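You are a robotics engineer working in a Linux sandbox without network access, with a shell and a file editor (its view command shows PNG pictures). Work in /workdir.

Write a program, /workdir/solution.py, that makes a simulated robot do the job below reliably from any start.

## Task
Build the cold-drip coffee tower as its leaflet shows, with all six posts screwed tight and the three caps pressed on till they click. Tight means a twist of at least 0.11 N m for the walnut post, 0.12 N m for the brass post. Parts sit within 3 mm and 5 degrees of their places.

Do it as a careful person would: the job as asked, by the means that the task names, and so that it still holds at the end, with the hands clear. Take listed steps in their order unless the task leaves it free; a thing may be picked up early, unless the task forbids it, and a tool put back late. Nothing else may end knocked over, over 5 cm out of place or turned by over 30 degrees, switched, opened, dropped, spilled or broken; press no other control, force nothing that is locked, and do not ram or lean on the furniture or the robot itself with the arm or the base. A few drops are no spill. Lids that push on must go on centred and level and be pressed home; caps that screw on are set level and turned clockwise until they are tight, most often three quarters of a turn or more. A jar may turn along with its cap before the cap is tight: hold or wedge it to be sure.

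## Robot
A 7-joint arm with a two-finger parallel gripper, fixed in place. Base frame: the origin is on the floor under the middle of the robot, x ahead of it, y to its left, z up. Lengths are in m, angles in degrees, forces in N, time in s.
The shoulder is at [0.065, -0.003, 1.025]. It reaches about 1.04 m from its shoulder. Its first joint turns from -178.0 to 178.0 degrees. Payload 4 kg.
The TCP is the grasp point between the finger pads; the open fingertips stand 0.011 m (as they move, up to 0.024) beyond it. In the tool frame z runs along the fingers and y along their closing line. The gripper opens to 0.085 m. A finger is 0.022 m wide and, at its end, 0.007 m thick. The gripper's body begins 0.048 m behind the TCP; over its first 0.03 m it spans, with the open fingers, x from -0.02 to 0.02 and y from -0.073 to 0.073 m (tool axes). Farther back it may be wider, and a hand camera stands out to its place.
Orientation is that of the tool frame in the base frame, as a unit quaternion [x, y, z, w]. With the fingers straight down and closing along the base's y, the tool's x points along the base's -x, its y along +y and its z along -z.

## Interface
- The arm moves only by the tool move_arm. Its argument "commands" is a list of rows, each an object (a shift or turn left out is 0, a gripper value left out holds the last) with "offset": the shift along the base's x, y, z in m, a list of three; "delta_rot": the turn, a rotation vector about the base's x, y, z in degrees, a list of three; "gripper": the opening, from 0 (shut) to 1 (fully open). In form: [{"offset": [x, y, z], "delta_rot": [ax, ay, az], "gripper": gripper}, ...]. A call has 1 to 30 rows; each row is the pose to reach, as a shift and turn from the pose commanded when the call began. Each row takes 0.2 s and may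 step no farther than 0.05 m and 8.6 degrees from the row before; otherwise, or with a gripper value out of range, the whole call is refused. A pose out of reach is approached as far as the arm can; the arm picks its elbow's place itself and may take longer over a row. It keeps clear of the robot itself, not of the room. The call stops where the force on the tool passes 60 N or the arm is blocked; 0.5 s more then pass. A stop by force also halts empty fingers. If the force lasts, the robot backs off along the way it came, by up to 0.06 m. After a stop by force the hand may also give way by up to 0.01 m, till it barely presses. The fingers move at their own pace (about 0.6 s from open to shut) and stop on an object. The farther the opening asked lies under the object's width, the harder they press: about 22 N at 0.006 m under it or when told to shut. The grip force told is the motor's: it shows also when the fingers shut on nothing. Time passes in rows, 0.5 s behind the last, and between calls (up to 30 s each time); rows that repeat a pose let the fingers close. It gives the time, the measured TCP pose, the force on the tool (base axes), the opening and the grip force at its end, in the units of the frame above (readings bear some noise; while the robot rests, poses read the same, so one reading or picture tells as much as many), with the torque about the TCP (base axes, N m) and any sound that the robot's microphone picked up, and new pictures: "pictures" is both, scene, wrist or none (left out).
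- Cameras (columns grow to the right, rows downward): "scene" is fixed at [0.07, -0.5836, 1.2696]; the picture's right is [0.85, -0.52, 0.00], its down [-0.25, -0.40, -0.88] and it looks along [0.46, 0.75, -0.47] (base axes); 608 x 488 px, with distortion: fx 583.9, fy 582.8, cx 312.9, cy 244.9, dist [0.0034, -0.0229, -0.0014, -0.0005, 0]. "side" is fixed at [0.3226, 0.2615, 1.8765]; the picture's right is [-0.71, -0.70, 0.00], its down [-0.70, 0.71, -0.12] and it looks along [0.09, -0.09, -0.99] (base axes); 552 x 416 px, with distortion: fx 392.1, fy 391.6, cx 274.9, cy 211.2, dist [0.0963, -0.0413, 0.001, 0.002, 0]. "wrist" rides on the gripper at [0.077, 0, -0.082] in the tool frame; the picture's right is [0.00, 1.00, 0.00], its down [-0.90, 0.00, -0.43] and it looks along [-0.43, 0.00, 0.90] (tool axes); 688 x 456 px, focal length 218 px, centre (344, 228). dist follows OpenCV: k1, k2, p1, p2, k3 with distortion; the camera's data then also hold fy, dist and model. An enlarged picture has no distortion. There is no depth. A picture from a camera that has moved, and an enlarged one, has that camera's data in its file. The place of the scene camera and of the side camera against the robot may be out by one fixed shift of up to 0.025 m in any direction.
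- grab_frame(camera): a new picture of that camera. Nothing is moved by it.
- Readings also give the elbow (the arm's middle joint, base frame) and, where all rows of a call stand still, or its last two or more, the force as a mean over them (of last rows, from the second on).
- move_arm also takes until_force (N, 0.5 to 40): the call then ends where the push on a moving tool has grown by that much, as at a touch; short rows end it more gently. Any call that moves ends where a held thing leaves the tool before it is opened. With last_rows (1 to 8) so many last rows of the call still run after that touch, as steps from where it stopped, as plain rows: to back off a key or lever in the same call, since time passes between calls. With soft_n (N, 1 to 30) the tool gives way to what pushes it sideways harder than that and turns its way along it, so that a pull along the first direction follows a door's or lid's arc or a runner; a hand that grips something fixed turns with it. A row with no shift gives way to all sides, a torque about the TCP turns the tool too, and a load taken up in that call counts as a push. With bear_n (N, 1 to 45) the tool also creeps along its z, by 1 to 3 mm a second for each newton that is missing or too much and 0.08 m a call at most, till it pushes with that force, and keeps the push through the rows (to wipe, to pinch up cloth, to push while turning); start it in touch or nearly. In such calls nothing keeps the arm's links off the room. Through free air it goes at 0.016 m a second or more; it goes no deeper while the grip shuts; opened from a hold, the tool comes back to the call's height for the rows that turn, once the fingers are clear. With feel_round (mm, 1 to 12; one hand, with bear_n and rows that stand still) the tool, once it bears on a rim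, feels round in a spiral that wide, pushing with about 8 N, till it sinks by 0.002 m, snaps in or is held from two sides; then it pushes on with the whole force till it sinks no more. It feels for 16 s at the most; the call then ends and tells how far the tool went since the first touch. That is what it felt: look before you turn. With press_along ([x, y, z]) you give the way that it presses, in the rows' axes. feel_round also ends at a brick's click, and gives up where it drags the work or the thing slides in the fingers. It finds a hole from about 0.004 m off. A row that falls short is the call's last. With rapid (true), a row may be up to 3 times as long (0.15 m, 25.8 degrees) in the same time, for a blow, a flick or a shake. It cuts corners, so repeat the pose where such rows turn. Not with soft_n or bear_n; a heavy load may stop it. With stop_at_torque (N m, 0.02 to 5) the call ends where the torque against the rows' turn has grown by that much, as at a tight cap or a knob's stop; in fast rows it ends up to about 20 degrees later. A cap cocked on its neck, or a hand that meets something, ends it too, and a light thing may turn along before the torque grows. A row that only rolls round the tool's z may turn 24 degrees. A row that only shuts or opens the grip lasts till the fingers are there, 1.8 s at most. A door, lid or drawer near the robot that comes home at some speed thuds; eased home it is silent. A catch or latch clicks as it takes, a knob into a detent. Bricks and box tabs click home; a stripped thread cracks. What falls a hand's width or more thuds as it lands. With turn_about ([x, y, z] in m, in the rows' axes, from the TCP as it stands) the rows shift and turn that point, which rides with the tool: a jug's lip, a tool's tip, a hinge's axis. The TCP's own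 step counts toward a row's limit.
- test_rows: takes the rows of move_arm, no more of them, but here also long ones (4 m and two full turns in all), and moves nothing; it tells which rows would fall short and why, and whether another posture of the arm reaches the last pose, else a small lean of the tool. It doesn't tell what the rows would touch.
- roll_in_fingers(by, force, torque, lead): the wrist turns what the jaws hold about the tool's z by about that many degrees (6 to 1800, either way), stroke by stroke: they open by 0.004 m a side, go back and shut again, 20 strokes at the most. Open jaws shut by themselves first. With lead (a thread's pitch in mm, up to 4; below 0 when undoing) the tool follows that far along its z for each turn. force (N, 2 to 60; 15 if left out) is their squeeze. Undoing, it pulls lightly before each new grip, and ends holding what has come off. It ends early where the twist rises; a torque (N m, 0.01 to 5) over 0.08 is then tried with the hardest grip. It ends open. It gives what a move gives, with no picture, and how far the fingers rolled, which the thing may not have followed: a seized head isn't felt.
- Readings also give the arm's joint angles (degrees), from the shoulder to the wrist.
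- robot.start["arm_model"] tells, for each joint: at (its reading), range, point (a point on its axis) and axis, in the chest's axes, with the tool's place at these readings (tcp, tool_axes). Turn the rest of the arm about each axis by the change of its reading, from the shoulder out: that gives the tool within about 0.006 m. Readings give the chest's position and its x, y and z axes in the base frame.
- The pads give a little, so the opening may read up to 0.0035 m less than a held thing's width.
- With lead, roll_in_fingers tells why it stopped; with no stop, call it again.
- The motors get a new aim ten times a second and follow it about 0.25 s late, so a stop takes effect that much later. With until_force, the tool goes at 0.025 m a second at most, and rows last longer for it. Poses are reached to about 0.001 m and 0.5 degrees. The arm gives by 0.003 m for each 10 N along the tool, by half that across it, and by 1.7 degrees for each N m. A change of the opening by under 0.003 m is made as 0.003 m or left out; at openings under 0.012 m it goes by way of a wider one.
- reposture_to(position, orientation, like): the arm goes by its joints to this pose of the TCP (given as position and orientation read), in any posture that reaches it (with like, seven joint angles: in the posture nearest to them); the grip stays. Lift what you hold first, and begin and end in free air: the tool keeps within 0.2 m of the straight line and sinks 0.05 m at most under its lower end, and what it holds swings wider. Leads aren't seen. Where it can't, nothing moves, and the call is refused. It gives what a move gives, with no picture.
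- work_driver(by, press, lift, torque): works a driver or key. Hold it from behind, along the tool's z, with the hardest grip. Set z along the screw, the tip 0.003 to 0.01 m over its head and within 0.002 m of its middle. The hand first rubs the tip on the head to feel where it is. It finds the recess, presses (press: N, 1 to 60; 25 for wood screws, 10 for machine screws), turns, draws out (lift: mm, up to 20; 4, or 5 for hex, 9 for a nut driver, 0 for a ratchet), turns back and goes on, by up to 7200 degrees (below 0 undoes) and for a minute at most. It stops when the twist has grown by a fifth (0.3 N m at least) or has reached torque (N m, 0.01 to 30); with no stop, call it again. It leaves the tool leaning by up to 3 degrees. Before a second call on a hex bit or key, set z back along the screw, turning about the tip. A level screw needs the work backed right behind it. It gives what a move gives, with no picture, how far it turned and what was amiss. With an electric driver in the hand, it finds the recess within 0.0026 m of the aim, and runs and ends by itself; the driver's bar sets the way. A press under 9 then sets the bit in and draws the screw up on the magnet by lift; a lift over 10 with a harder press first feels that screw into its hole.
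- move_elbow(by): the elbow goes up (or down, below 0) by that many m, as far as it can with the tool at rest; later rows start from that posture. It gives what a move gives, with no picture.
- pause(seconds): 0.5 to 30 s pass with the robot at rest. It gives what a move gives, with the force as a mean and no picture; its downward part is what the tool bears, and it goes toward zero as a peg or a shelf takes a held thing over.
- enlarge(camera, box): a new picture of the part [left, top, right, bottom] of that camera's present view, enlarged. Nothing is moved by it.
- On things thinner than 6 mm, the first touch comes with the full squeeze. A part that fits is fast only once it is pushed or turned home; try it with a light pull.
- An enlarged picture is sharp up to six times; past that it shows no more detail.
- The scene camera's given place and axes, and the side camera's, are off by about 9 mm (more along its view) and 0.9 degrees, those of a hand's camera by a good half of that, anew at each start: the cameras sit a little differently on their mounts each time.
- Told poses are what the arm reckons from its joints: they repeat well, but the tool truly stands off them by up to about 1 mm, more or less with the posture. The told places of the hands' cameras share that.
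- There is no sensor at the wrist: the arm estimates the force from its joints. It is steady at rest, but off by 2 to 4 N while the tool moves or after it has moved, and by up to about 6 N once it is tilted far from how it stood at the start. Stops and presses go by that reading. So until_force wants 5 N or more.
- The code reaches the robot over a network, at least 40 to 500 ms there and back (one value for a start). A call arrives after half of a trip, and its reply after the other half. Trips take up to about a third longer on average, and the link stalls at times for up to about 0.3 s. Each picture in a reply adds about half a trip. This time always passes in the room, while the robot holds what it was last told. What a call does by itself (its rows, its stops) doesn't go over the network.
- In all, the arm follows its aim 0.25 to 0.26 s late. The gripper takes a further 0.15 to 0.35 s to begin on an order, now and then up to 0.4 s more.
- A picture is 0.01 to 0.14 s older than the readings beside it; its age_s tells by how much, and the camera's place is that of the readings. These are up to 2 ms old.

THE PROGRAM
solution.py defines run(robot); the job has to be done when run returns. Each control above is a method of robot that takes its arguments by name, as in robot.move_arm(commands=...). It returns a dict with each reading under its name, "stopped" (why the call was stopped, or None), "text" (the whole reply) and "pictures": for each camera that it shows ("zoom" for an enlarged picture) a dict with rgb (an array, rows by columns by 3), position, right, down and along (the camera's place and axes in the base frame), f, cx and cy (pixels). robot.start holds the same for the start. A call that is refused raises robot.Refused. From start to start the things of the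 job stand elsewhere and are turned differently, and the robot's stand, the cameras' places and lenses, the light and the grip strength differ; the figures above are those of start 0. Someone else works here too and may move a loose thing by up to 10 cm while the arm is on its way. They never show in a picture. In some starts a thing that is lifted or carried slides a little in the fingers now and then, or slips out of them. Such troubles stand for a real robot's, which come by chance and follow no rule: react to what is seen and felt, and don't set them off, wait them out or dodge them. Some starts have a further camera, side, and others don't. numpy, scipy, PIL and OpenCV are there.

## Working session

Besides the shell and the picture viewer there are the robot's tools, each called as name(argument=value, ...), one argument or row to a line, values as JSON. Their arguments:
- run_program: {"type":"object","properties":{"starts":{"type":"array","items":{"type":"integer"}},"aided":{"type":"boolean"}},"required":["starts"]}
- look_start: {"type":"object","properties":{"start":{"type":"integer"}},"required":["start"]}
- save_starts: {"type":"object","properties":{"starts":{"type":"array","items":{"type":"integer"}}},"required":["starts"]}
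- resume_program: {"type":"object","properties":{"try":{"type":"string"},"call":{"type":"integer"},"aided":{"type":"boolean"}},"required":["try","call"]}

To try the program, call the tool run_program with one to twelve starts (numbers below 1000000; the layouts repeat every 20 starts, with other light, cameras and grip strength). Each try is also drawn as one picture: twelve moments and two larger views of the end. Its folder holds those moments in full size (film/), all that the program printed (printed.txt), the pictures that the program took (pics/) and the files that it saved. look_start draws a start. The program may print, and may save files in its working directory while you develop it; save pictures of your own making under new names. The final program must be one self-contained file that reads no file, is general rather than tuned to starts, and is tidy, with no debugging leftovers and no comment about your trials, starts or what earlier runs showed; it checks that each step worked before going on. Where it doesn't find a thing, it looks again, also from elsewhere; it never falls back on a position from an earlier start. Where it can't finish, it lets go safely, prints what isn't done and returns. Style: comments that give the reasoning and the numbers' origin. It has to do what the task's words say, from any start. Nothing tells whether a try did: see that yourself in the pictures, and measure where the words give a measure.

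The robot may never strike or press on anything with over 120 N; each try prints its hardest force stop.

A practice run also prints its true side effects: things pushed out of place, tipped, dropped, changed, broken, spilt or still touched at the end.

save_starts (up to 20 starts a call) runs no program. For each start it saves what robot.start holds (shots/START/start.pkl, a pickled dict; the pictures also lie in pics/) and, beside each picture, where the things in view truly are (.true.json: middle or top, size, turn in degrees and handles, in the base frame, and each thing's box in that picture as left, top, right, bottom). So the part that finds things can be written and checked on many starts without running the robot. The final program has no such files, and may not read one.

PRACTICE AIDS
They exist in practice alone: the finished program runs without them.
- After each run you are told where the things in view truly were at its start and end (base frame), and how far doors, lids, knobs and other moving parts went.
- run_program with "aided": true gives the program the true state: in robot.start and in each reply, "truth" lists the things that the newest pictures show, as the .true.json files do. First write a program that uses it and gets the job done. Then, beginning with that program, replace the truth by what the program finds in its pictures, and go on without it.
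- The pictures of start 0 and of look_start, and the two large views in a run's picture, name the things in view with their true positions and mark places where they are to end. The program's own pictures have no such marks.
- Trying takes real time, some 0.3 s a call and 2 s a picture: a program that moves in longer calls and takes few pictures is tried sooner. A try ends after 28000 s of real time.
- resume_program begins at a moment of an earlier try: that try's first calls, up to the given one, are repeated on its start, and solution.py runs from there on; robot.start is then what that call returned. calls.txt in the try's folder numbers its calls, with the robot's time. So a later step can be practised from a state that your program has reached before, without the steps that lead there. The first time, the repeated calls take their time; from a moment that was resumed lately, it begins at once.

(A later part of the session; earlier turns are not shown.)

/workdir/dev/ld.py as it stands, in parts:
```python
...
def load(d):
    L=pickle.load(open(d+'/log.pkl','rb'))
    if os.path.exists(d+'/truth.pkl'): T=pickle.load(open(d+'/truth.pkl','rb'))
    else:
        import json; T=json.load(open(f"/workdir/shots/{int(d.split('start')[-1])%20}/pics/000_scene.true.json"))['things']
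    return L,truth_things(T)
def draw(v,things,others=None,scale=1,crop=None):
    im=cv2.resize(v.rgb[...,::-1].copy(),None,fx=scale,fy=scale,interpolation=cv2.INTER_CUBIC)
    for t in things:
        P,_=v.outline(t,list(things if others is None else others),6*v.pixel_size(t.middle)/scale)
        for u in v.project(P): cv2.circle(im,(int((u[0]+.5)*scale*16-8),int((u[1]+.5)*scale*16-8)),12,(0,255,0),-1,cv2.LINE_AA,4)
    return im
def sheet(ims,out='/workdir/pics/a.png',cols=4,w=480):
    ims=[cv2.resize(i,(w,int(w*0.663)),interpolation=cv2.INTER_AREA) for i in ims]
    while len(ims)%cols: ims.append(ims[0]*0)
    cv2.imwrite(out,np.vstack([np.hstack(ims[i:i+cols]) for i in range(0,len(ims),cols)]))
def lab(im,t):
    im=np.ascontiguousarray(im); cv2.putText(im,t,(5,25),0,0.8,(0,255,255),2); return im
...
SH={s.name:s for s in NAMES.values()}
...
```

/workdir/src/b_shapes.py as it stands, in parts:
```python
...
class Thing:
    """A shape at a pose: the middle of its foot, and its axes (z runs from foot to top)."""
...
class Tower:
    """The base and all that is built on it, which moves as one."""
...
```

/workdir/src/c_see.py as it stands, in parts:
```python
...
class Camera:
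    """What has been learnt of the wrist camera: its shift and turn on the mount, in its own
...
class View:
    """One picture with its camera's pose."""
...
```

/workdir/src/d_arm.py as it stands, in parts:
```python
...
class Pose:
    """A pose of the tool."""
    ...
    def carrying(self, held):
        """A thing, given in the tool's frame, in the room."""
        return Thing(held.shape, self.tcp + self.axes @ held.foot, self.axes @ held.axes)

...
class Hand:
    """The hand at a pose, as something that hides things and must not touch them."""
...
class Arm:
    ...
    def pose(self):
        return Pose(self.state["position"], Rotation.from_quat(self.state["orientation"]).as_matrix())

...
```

```bash
cd /workdir; cut -c1-210 runs/010_start40/dbg.txt | grep -v "move_a [0-9]*  t=.*[0-9]\]  $" | grep -v "^     " | head -70
```

```text
  1 repost 0  t=6 p=[ 362.2  359.8 1199.8] e=[0. 0. 0.] F=[ 1.5 -0.8  1.1] w=85.3 j=[50 15  0 62  0 93  0]  
calibrated [ 2.4  2.3 -7.3] [ 1.2  4.3 10.8] 748.7578262286769 [11.9 11.3 12. ]
survey board 2074 tower ('base@[519.4 200.1 748.8] tilt 0.0 h0', np.float64(0.0), np.float64(0.66)) 
TRANSFER beaker@[520.2 634.5 748.8] tilt 0.0 h-90 -> beaker@[519.4 200.1 770.8] tilt 0.0 h0 lean 18/18 [ 2.5 55.4 -7.9] [  8.2  17.5 -15.5]
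confirm 29 beaker@[520.3 634.4 748.4] tilt 0.0 h25 m=0.79 e=0.83
  30 move_a 12 {'until_force': 8} t=97 p=[519.1 632.3 808.1] e=[-0.1 -0.  -0.4] F=[ 1.7 -1.2  2.1] w=71.9 j=[ 39  76 -61  40  63  66 -14]  
sight 35 held moved [-0.9 -1.   3.6] [-0.2  1.8 -0.1] goal [519.3 200.  770.7] moved [-0.1 -0.  -0.1] yaw -0.0 e=0.78 p=0.90 tower=0.75
sight 37 held moved [-0.1 -0.1 -0.1] [ 0.1 -0.   0. ] goal [519.1 200.1 770.6] moved [-0.2  0.  -0.1] yaw 0.1 e=0.79 p=0.88 tower=0.74
  38 move_a 9 {'until_force': 10} t=113 p=[519.5 199.2 834.1] e=[0. 0. 0.] F=[ 2.3 -0.8  2.5] w=56.1 j=[-16  50 -61 109  69  44 -51]  stopped in row 9: the force on the tool changed by as much as was asked; the
LOWERED beaker foot off [ 0.5  0.3 -0.2] tilt 0.2
accept 41 beaker [ 0.5  0.2 -0.4] tilt 0.2 m=0.83
## [41 t=116 rt=211] Step 1 of 17 is done: beaker.
TRANSFER beaker lid@[ 438.6 -112.8  756.8] tilt 0.0 h95 -> beaker lid@[519.7 200.3 833.6] tilt 0.0 h0 lean 0/0 [-0.  29.  28.4] [ 0.  52.5 -6.5]
confirm 43 beaker lid@[ 438.8 -112.3  757. ] tilt 0.1 h-37 m=0.82 e=0.82
  44 move_a 9 {'until_force': 8} t=124 p=[ 438.9 -111.6  783.8] e=[ 0.   0.8 -0.9] F=[ 1.1 -0.4  1.6] w=72.5 j=[-48  46 -47 114  50  43 -75]  
## [47 t=128 rt=230]   the fingers did not get hold of the beaker lid
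  48 move_e 0 {'by': 0.2} t=130 p=[ 439.8 -112.5  829.7] e=[0. 0. 0.] F=[ 2.  -2.1 -0.4] w=71.9 j=[-30  31 -19 113  15  38 -43]  
survey board 2074 tower ('base@[519.2 200.  748.6] tilt 0.0 h0', np.float64(-0.4), np.float64(0.69)) 
confirm 71 beaker lid@[ 439.4 -112.2  756.8] tilt 0.0 h103 m=0.78 e=0.78
TRANSFER beaker lid@[ 439.4 -112.2  756.8] tilt 0.0 h103 -> beaker lid@[519.7 200.3 833.6] tilt 0.0 h0 lean 0/0 [ -0.   29.1 -46.5] [ 0.  52.5 -6.1]
confirm 73 beaker lid@[ 439.2 -112.3  756.8] tilt 0.1 h21 m=0.90 e=0.90
  74 move_a 9 {'until_force': 8} t=191 p=[ 439.4 -112.2  784. ] e=[ 0.2  0.1 -0.5] F=[1.9 0.4 3.3] w=71.9 j=[-40  41 -33 115  38  36  11]  
sight 78 held moved [-1.8 -0.4  2.1] [-0.4 -1.  -0. ] goal [519.7 200.3 833.6] moved [-0.1  0.1 -0. ] yaw 0.1 e=0.57 p=0.95 tower=0.76
sight 80 held moved [-0.6 -0.5  0.6] [-0.5 -0.5 -0. ] goal [519.6 200.4 833.7] moved [-0.1  0.1  0.1] yaw -0.1 e=0.60 p=0.95 tower=0.76
  81 move_a 11 {'until_force': 10} t=202 p=[521.4 199.4 862.8] e=[0. 0. 0.] F=[ 1.6 -0.6  3.7] w=52.7 j=[  0  43 -39  91  30  56 -17]  stopped in row 11: the force on the tool changed by as much as was asked; t
LOWERED beaker lid foot off [-0.7 -0.9 -1.9] tilt 0.2
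accept 84 beaker lid [ 0.8  0.3 -0.1] tilt 0.5 m=0.86
## [84 t=205 rt=365] Step 2 of 17 is done: beaker lid.
TRANSFER walnut post@[413.9 395.5 756.8] tilt 0.0 h-62 -> walnut post@[580.1 199.9 770.7] tilt 0.0 h0 lean 0/0 [ 0.  55.6  3.2] [ 0.  60.7  6.2]
confirm 86 walnut post@[414.5 395.6 756.9] tilt 0.2 h-57 m=0.55 e=0.65
  87 move_a 16 {'until_force': 8} t=215 p=[415. 395. 859.] e=[ 0.3 -0.4 -0.5] F=[ 1.  -0.1 -0.6] w=38.1 j=[ 26  47 -40  83  32  61 -28]  
sight 91 held moved [-0.1 -0.2 -1.2] [-0.3 -0.3 -0. ] goal [579.7 200.2 770.6] moved [-0.4  0.2 -0.1] yaw -0.2 e=0.72 p=0.31 tower=0.53
sight 93 held moved [ 0.2 -0.7 -0.6] [ 0.1 -0.1  0. ] goal [579.3 200.1 770.8] moved [-0.3 -0.1  0.1] yaw -0.3 e=0.73 p=0.35 tower=0.51
  94 move_a 11 {'until_force': 10} t=227 p=[580.5 198.7 876.8] e=[0. 0. 0.] F=[ 3.8 -0.2  1.5] w=23.6 j=[  3  46 -34  77  27  64 -26]  stopped in row 11: the force on the tool changed by as much as was asked; t
LOWERED walnut post foot off [ 2.3 -0.3  5.5] tilt 0.3
accept 97 walnut post [ 2.4 -0.2  7.3] tilt 0.3 m=0.48
## [97 t=229 rt=411]   the walnut post does not sit in its place
  98 move_e 0 {'by': 0.2} t=231 p=[578.  198.2 955.1] e=[0. 0. 0.] F=[ 2.4  0.1 -1.2] w=37.2 j=[ 11  38 -18  71  12  72 -15]  
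survey board 2108 tower ('base@[519.3 199.5 748.8] tilt 0.0 h0', np.float64(-0.9), np.float64(0.68)) 
confirm 120 walnut post@[579.8 199.3 774.2] tilt 0.2 h36 m=0.41 e=0.66
accept 121 walnut post [0.8 0.1 6.3] tilt 0.2 m=0.41
  123 move_a 15 {'until_force': 8} t=304 p=[580.6 198.8 877.1] e=[ 0.3  0.3 -0.2] F=[2.4 0.8 1. ] w=37.2 j=[ 10  44 -21  76  17  63 -12]  
  124 roll_i 0 {'by': 1800, 'lead': 1.25, 'torque': 0.15} t=367 p=[581.  199.2 875. ] e=[0. 0. 0.] F=[1.3 1.5 0.3] w=35.3 j=[  42   46   40   78  -30   66 -168] {'fingers rolled': 910.0, 'strokes': 6} 
  125 roll_i 0 {'by': 1800, 'lead': 1.25, 'torque': 0.15} t=392 p=[580.9 198.1 874.8] e=[0. 0. 0.] F=[1.9 0.6 0. ] w=35.3 j=[  32   43   22   78  -17   62 -103] {'fingers rolled': 143.0, 'strokes': 3} the twist
  128 move_e 0 {'by': 0.2} t=396 p=[581.1 198.1 949.6] e=[0. 0. 0.] F=[ 2.8  0.3 -0.1] w=38.4 j=[  25   38    9   71   -6   72 -111]  
## [128 t=396 rt=704] Step 3 of 17 is done: walnut post.
Traceback (most recent call last):
  File "solution.py", line 1656, in run
    try: _run(robot)
  File "solution.py", line 1582, in run
    job.build()
    ~~~~~~~~~^^
  File "solution.py", line 1565, in build
    self.persist(functools.partial(self.step, number), self.recover)
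    ~~~~~~~~~~~~^^^^^^^^^^^^^^^^^^^^^^^^^^^^^^^^^^^^^^^^^^^^^^^^^^^^
  File "solution.py", line 1555, in persist
    return action(attempt > 0)
  File "solution.py", line 1662, in _s
    if number==3: raise SystemError('enough')
SystemError: enough
```

```bash
cd /workdir && for n in 41 50 48; do echo == $n; grep -E "^(calib|sight|confirm|accept|LOWER|##|survey)" runs/010_start$n/dbg.txt | cut -c1-170; done
```

```text
== 41
calibrated [-2.9 -1.3 -0.3] [ 0.8 -4.9  4.3] 748.117678880285 [ 9.5  9.5 10. ]
survey board 2108 tower ('base@[569.9 249.9 748.1] tilt 0.0 h0', np.float64(0.1), np.float64(0.63)) 
confirm 29 beaker@[617.4 681.1 747.5] tilt 0.2 h-32 m=0.76 e=0.82
sight 35 held moved [-7.4 -0.3 10. ] [-0.1 -0.2 -0.1] goal [569.8 249.2 770.4] moved [-0.1 -0.7  0.3] yaw -0.5 e=0.89 p=1.00 tower=0.72
sight 37 held moved [0.4 0.  0.3] [-0. -0. -0.] goal [569.7 249.2 770.4] moved [-0.2 -0.1 -0. ] yaw -0.8 e=0.89 p=0.99 tower=0.70
LOWERED beaker foot off [0.3 0.5 0.8] tilt 0.2
accept 41 beaker [0.3 0.  0.5] tilt 0.1 m=0.79
## [41 t=132 rt=236] Step 1 of 17 is done: beaker.
confirm 43 beaker lid@[486.  -65.9 756.2] tilt 0.0 h23 m=0.04 e=0.08
## [43 t=140 rt=250]   the beaker lid is not where it was seen
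survey board 2108 tower ('base@[569.5 249.9 748.4] tilt 0.0 h0', np.float64(0.2), np.float64(0.62)) 
confirm 66 beaker lid@[520.  -64.3 756.1] tilt 0.0 h17 m=0.79 e=0.79
confirm 68 beaker lid@[519.8 -64.5 755.9] tilt 0.1 h-65 m=0.84 e=0.84
sight 73 held moved [-1.7 -0.1  1.4] [-0.1 -0.6 -0. ] goal [569.5 249.5 832.8] moved [-0.3 -0.4 -0.6] yaw -0.2 e=0.57 p=0.96 tower=0.70
sight 75 held moved [-0.1 -0.2  0.5] [ 0.1 -0.2  0. ] goal [569.3 249.5 832.6] moved [-0.2 -0.  -0.2] yaw -0.3 e=0.60 p=0.95 tower=0.70
LOWERED beaker lid foot off [ 0.3  0.1 -1.1] tilt 0.2
accept 79 beaker lid [ 1.6  0.4 -0.1] tilt 0.5 m=0.86
## [79 t=231 rt=402] Step 2 of 17 is done: beaker lid.
confirm 81 walnut post@[464.3 445.4 756.3] tilt 0.1 h59 m=0.56 e=0.64
sight 86 held moved [ 0.5  0.4 -0.8] [-0.3 -0.3 -0. ] goal [630.  250.4 769.5] moved [-0.   1.  -0.1] yaw 0.2 e=0.63 p=0.32 tower=0.52
sight 88 held moved [-0.4 -0.2 -0.2] [-0.1 -0.  -0. ] goal [629.8 249.8 769.8] moved [-0.2 -0.5  0.3] yaw -0.2 e=0.66 p=0.31 tower=0.50
LOWERED walnut post foot off [1.4 0.6 5.3] tilt 0.0
accept 92 walnut post [2.1 0.6 7.1] tilt 0.3 m=0.44
## [92 t=260 rt=451]   the walnut post does not sit in its place
survey board 2108 tower ('base@[569.5 250.5 747.8] tilt 0.0 h0', np.float64(0.1), np.float64(0.66)) 
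confirm 115 walnut post@[630.2 249.8 769.8] tilt 0.0 h-118 m=0.37 e=0.59
accept 116 walnut post [ 0.8 -1.3  4.6] tilt 0.1 m=0.40
## [123 t=440 rt=760] Step 3 of 17 is done: walnut post.
== 50
calibrated [ 1.2  0.7 -4. ] [-8.1  1.3 -3.2] 748.3836048813713 [12.2 11.4 11.3]
survey board 2040 tower ('base@[620.6 100.6 748.4] tilt 0.0 h0', np.float64(0.3), np.float64(0.64)) 
confirm 31 beaker@[837.7 413.4 748.2] tilt 0.1 h-120 m=0.85 e=0.87
sight 37 held moved [-0.1 -0.   0.2] [ 0.  -0.1  0. ] goal [620.6 100.6 770.4] moved [0. 0. 0.] yaw 0.3 e=0.80 p=0.98 tower=0.00
LOWERED beaker foot off [112.3 193.3  15.5] tilt 14.0
## [37 t=120 rt=213]   the tower is not where it was seen
sight 41 held moved [-1.6  0.4 -0.6] [-0.5  0.9 -0.7] goal [ 568.  -336.   748.4] moved [0. 0. 0.] yaw 0.3 e=0.86 p=0.93 tower=0.00
sight 43 held moved [-0.  -0.2  0.1] [-0.   0.1 -0. ] goal [ 568.  -336.   748.4] moved [0. 0. 0.] yaw 0.3 e=0.87 p=0.93 tower=0.00
LOWERED beaker foot off [-0.6 -0.1 -0.5] tilt 0.0
survey board 2040 tower ('base@[620.7 100.5 748.4] tilt 0.0 h0', np.float64(-0.4), np.float64(0.65)) 
confirm 70 beaker@[ 567.6 -335.9  748.4] tilt 0.0 h97 m=0.53 e=0.59
confirm 72 beaker@[ 567.2 -336.   748.4] tilt 0.2 h-35 m=0.75 e=0.75
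sight 77 held moved [-0.2 -0.2 -0.3] [ 0.1 -0.5  0. ] goal [619.9 100.3 770.5] moved [-0.7 -0.1  0.1] yaw -0.1 e=0.66 p=0.93 tower=0.64
sight 79 held moved [ 0.3 -0.2 -0.1] [-0.1  0.1 -0. ] goal [620.2 100.6 770.9] moved [0.2 0.2 0.4] yaw -0.1 e=0.66 p=0.93 tower=0.60
LOWERED beaker foot off [ 0.3  0.3 -0.2] tilt 0.0
accept 83 beaker [ 0.3 -0.4 -0.5] tilt 0.7 m=0.73
## [83 t=220 rt=398] Step 1 of 17 is done: beaker.
confirm 87 cap@[740.8  68.5 748.4] tilt 0.0 h129 m=0.59 e=0.66
confirm 89 cap@[740.6  68.3 748.6] tilt 0.1 h-162 m=0.59 e=0.74
sight 94 held moved [ 0.4 -0.9 -0.4] [ 0.2  1.2 -0. ] goal [ 496.  -316.   748.4] moved [0. 0. 0.] yaw -0.1 e=0.91 p=0.54 tower=0.00
sight 96 held moved [-0.4 -0.   0.1] [ 0.   0.3 -0. ] goal [ 496.  -316.   748.4] moved [0. 0. 0.] yaw -0.1 e=0.90 p=0.53 tower=0.00
LOWERED cap foot off [-0.2  0.1  0.9] tilt 0.2
confirm 101 beaker lid@[ 540.4 -211.9  756.8] tilt 0.2 h-42 m=0.77 e=0.80
sight 106 held moved [-1.6 -0.2  2.5] [-0.  -1.1 -0. ] goal [620.2 100.1 834.3] moved [-0.1 -0.   0.4] yaw 0.4 e=0.71 p=0.97 tower=0.68
sight 108 held moved [-0.3 -0.1  0.5] [ 0.1 -0.4  0. ] goal [620.2 100.1 834.6] moved [ 0.  -0.   0.3] yaw 0.7 e=0.71 p=0.97 tower=0.70
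LOWERED beaker lid foot off [-0.4 -0.4 -3.3] tilt 0.0
accept 112 beaker lid [ 1.5  0.4 -0.8] tilt 0.5 m=0.81
## [112 t=276 rt=502] Step 2 of 17 is done: beaker lid.
confirm 114 walnut post@[515.  296.1 756.5] tilt 0.2 h-76 m=0.56 e=0.64
sight 119 held moved [ 0.2 -0.6 -1.2] [-0.  -0.2  0. ] goal [681.  101.1 771.4] moved [-0.2 -0.3 -0.2] yaw 0.2 e=0.75 p=0.37 tower=0.58
sight 121 held moved [ 0.2 -0.  -0.5] [ 0.  -0.1 -0. ] goal [680.7 101.1 771.2] moved [-0.3  0.1 -0.2] yaw 0.2 e=0.75 p=0.37 tower=0.54
LOWERED walnut post foot off [ 1.7 -0.5  4.9] tilt 0.1
accept 125 walnut post [ 1.6 -0.7  6.7] tilt 0.2 m=0.48
## [125 t=303 rt=549]   the walnut post does not sit in its place
survey board 2108 tower ('base@[620.4 100.6 749.2] tilt 0.0 h0', np.float64(-0.2), np.float64(0.66)) 
confirm 148 walnut post@[681.1 100.4 774.5] tilt 0.2 h33 m=0.46 e=0.64
accept 149 walnut post [ 0.5 -0.7  6. ] tilt 0.2 m=0.45
## [156 t=456 rt=799] Step 3 of 17 is done: walnut post.
== 48
calibrated [-4.2  2.1  9. ] [ 6.   4.  -2.4] 749.0394848329414 [11.  10.2 10. ]
survey board 2074 tower ('base@[569.   99.4 749. ] tilt 0.0 h0', np.float64(0.4), np.float64(0.6)) 
confirm 33 beaker@[603.8 468.1 754.8] tilt 11.4 h89 m=0.63 e=0.65
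confirm 35 beaker@[603.7 467.  754.7] tilt 11.6 h90 m=0.75 e=0.77
## [39 t=124 rt=206]   the fingers did not get hold of the beaker
survey board 2074 tower ('base@[569.5  99.  749. ] tilt 0.0 h0', np.float64(-0.1), np.float64(0.62)) 
confirm 63 beaker@[604.1 467.8 755.4] tilt 11.5 h90 m=0.60 e=0.65
confirm 65 beaker@[603.8 467.4 754.8] tilt 11.7 h90 m=0.71 e=0.73
sight 71 held moved [ 0.1 -0.3 -0.7] [0.1 0.2 0. ] goal [568.6  99.3 771.5] moved [-0.9  0.3  0.5] yaw -0.2 e=0.69 p=0.89 tower=0.60
sight 73 held moved [-0.1 -0.1  0.2] [-0. -0. -0.] goal [568.6  99.3 771.5] moved [-0.  0.  0.] yaw 0.1 e=0.70 p=0.93 tower=0.52
LOWERED beaker foot off [0.5 0.2 0.3] tilt 0.2
accept 77 beaker [ 0.5  0.1 -0.4] tilt 0.2 m=0.74
## [77 t=214 rt=402] Step 1 of 17 is done: beaker.
confirm 79 beaker lid@[ 488.7 -212.6  757.5] tilt 0.1 h-44 m=0.78 e=0.79
sight 84 held moved [-3.5 -0.2  3.4] [ 0.  -2.2  0. ] goal [569.1  99.3 834.6] moved [ 0.  -0.3  0. ] yaw -0.0 e=0.56 p=1.00 tower=0.66
sight 86 held moved [ 0.1 -0.1  0. ] [ 0. -0. -0.] goal [569.2  99.4 834.5] moved [ 0.1  0.1 -0.1] yaw -0.2 e=0.58 p=1.00 tower=0.67
LOWERED beaker lid foot off [-0.6 -0.7 -2.8] tilt 0.4
accept 90 beaker lid [ 1.6  0.5 -0.1] tilt 0.7 m=0.81
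## [90 t=239 rt=451] Step 2 of 17 is done: beaker lid.
confirm 92 walnut post@[464.1 294.9 757.2] tilt 0.2 h178 m=0.50 e=0.56
sight 97 held moved [ 0.5  0.3 -1.5] [-0.5 -0.1 -0. ] goal [629.4  99.2 771.7] moved [-0.4  0.2  0.2] yaw -0.4 e=0.65 p=0.41 tower=0.45
sight 99 held moved [-0.5  0.2 -0.5] [-0.3 -0.2 -0. ] goal [629.2  99.2 771.6] moved [-0.2 -0.  -0. ] yaw -0.4 e=0.67 p=0.42 tower=0.43
LOWERED walnut post foot off [ 1.7 -0.7  5.7] tilt 0.2
accept 103 walnut post [ 2.2 -0.5  7. ] tilt 0.2 m=0.48
## [103 t=265 rt=498]   the walnut post does not sit in its place
survey board 2074 tower ('base@[569.7  98.5 749.6] tilt 0.0 h0', np.float64(-1.3), np.float64(0.58)) 
confirm 126 walnut post@[631.   98.1 775.7] tilt 0.4 h103 m=0.45 e=0.59
accept 127 walnut post [0.7 0.7 6.9] tilt 0.3 m=0.46
## [127 t=334 rt=625]   the walnut post does not sit in its place
survey board 2074 tower ('base@[569.6  98.5 749.6] tilt 0.0 h0', np.float64(-0.2), np.float64(0.56)) 
confirm 150 walnut post@[630.6  98.4 775.3] tilt 0.2 h61 m=0.45 e=0.61
accept 151 walnut post [ 0.8 -0.4  6.7] tilt 0.3 m=0.45
## [158 t=506 rt=923] Step 3 of 17 is done: walnut post.
```

```bash
cd /workdir && grep -E "^  (3[0-9]) " runs/010_start50/dbg.txt | cut -c1-230; echo; grep -E "^  (3[6-9]) " runs/010_start48/dbg.txt | cut -c1-200; echo; grep -E "^  (4[4-6]|7[4-6]) " runs/010_start40/dbg.txt | cut -c1-200; echo;  grep -E "^  [0-9]+ " runs/010_start40/dbg.txt | head -17 | sed 's/e=.*w=/w=/' | cut -c1-120
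cat > dev/vw.py <<'E'
from ld import *
def views(d):
    V=pickle.load(open(d+'/views.pkl','rb')); files=sorted(glob.glob(d+'/pics/*_zoom.png')); out={}
    for v,f in zip(V,files):
        v['pic']['rgb']=cv2.imread(f)[...,::-1].copy(); cam=Camera(); cam.shift,cam.twist,cam.gain=V[-1]['before']['cam']
        w=View(v['pic'],cam,Hand(Pose(v['tcp'],v['axes']),v['w'])); w.meta=v; w.tag=v['tag']; w.pose=Pose(v['tcp'],v['axes']); out[v['n']]=w
    return out
def state(w,k='after'):
    s=w.meta[k]; mk=lambda t:Thing(SH[t[0]],t[1],t[2]); tw=Tower(); tw.parts=[mk(t) for t in s['tower']]
    return [mk(t) for t in s['loose']],tw,(w.pose.carrying(mk(s['held'])) if s['held'] else None)
def overlay(w,k='after'):
    L,tw,h=state(w,k); return draw(w,L+tw.parts+([h] if h else []))
if __name__=='__main__':
    ims=[]; C={}
    for a in sys.argv[1:]:
        if '_' in a: d='/workdir/runs/'+a; V=views(d)
        else: ims.append(lab(overlay(V[int(a)]),f'{d[-3:]} {a} {V[int(a)].tag}'))
    sheet(ims,cols=min(3,len(ims)) if len(ims)!=4 else 2,w=688 if len(ims)<7 else 600)
E
cd dev; python vw.py 010_start40 35 80 93 97 010_start48 86 90
```

```text
  30 move_a 21  t=108 p=[802.4 394.  858.8] e=[ 0.   1.  -0.2] F=[ 0.9  1.4 -0.8] w=72.0 j=[  8  77 -72  50 -94 -53 148]  
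  32 move_a 13 {'until_force': 8} t=111 p=[833.  411.5 808.7] e=[-0.7  0.5  0.1] F=[-0.5  2.7  0.7] w=72.0 j=[ 13  83 -72  37 -95 -51 156]  
  33 move_a 1  t=113 p=[833.5 411.  808.8] e=[-0.2 -0.   0.2] F=[-0.2  2.5  1.2] w=56.8 j=[ 13  83 -72  37 -95 -51 156]  
  34 move_a 4  t=114 p=[833.3 410.8 823.4] e=[-0.4 -0.2 -0.2] F=[ 3.2  2.3 -0.9] w=56.8 j=[ 13  82 -73  37 -95 -52 157]  
  35 move_a 30  t=118 p=[739.4 301.3 957.2] e=[119.  205.4 -14.8] F=[0.9 2.7 0.7] w=56.8 j=[   2   78 -108   47  -85  -90  175]  
  36 move_a 4  t=120 p=[739.7 301.2 846. ] e=[119.3 205.3 -14. ] F=[0.5 2.8 1.3] w=56.8 j=[  -2   87 -105   57  -80  -82  170]  
  38 move_e 0 {'by': 0.2} t=123 p=[739.6 300.5 846.1] e=[0. 0. 0.] F=[ 0.2  2.3 -0.1] w=56.8 j=[  -1   71  -66   57 -117  -60  175]  
  39 move_a 30  t=130 p=[ 570.1 -331.8  912.5] e=[ 0.4 -0.3 -0.8] F=[ 0.7  2.1 -1.1] w=55.9 j=[-41  62 -61  68 -98 -98  54]  

  36 move_a 14 {'until_force': 8} t=121 p=[600.2 476.1 883. ] e=[-3.1 -1.4 69.7] F=[ 1.1  0.  -0.5] w=72.0 j=[ 32  79 -97  25 -86 -99 176]  
  37 move_a 1  t=122 p=[599.9 476.1 883.6] e=[-3.4 -1.4 70.3] F=[-0.4 -0.1 -0.8] w=49.2 j=[ 32  79 -97  25 -86 -99 176]  
  38 move_a 1  t=123 p=[599.9 476.1 883.6] e=[-3.4 -1.4 70.3] F=[-0.3 -0.2 -0.7] w=72.0 j=[ 32  79 -97  25 -86 -99 176]  
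  39 move_a 2  t=124 p=[598.3 474.2 911.3] e=[-2.2 -3.3 41.6] F=[-0.9  2.   0.3] w=72.0 j=[  33   77 -103   25  -81 -102  176]  

  44 move_a 9 {'until_force': 8} t=124 p=[ 438.9 -111.6  783.8] e=[ 0.   0.8 -0.9] F=[ 1.1 -0.4  1.6] w=72.5 j=[-48  46 -47 114  50  43 -75]  
  45 move_a 1  t=126 p=[ 439.8 -112.2  784.8] e=[0.9 0.2 0.1] F=[ 1.3 -0.5  1.9] w=51.5 j=[-48  46 -47 114  50  43 -75]  
  46 move_a 1  t=127 p=[ 439.4 -112.   783.9] e=[ 0.5  0.4 -0.8] F=[ 1.4 -0.8  1.4] w=71.9 j=[-48  46 -47 114  50  43 -75]  
  74 move_a 9 {'until_force': 8} t=191 p=[ 439.4 -112.2  784. ] e=[ 0.2  0.1 -0.5] F=[1.9 0.4 3.3] w=71.9 j=[-40  41 -33 115  38  36  11]  
  75 move_a 1  t=192 p=[ 439.5 -112.2  785.1] e=[0.3 0.1 0.6] F=[2.5 0.4 3.7] w=52.1 j=[-40  40 -33 115  38  36  11]  
  76 move_a 4  t=194 p=[ 440.4 -112.8  800. ] e=[ 1.2 -0.5  0.5] F=[2.4 0.  0.3] w=52.7 j=[-41  39 -35 114  36  38  13]  

  1 repost 0  t=6 p=[ 362.2  359.8 1199.8] w=85.3 j=[50 15  0 62  0 93  0]  
  2 move_a 5  t=8 p=[ 362.7  360.4 1200.1] w=85.3 j=[50 15  0 61  0 94  0]  
  4 move_a 9  t=10 p=[ 403.1  491.  1200.2] w=85.3 j=[54 33 -2 35  1 97  0]  
  6 move_a 10  t=13 p=[ 545.1  352.7 1199.9] w=85.3 j=[36 33  2 34 -2 98  1]  
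  8 move_a 10  t=16 p=[ 630.6  184.6 1200. ] w=85.3 j=[21 22  6 57 -3 75  2]  
  10 move_a 6  t=18 p=[ 653.7   83.6 1200. ] w=85.3 j=[11 33  9 35 -6 98  3]  
  12 move_a 9  t=20 p=[ 646.8 -124.9 1200. ] w=85.3 j=[-8 33 13 34 -9 98  4]  
  14 move_a 9  t=23 p=[ 485.9 -198.6 1200.1] w=85.3 j=[-14  15  17  61  -5  94   4]  
  16 move_a 10  t=25 p=[ 530.1    0.3 1199.6] w=85.3 j=[ 4 15  6 62 -2 94  2]  
  18 move_a 10  t=28 p=[ 485.3  198.7 1200.3] w=85.3 j=[22 16 -5 61  2 94 -1]  
  20 move_a 21  t=46 p=[398.2  12.9 939.7] w=85.3 j=[ -88   16 -101  145   84   20  -84]  
  22 move_a 18  t=51 p=[393.4  -4.9 908.2] w=85.3 j=[-62  59 -99 118  54  74  27]  
  24 move_a 15  t=54 p=[470.3 -54.6 908.8] w=85.3 j=[-41  50 -65  88  39  85 -28]  
  26 move_a 15  t=58 p=[529.1  58.8 908.7] w=85.3 j=[ -12   37  -42   93   38   66 -120]  
  28 move_a 26  t=94 p=[510.3 617.4 864. ] w=72.5 j=[ 37  71 -63  43  63  70 -16]  
  30 move_a 12 {'until_force': 8} t=97 p=[519.1 632.3 808.1] w=71.9 j=[ 39  76 -61  40  63  66 -14]  
  31 move_a 1  t=99 p=[519.3 632.2 808.4] w=56.4 j=[ 39  76 -61  40  63  66 -14]  
```

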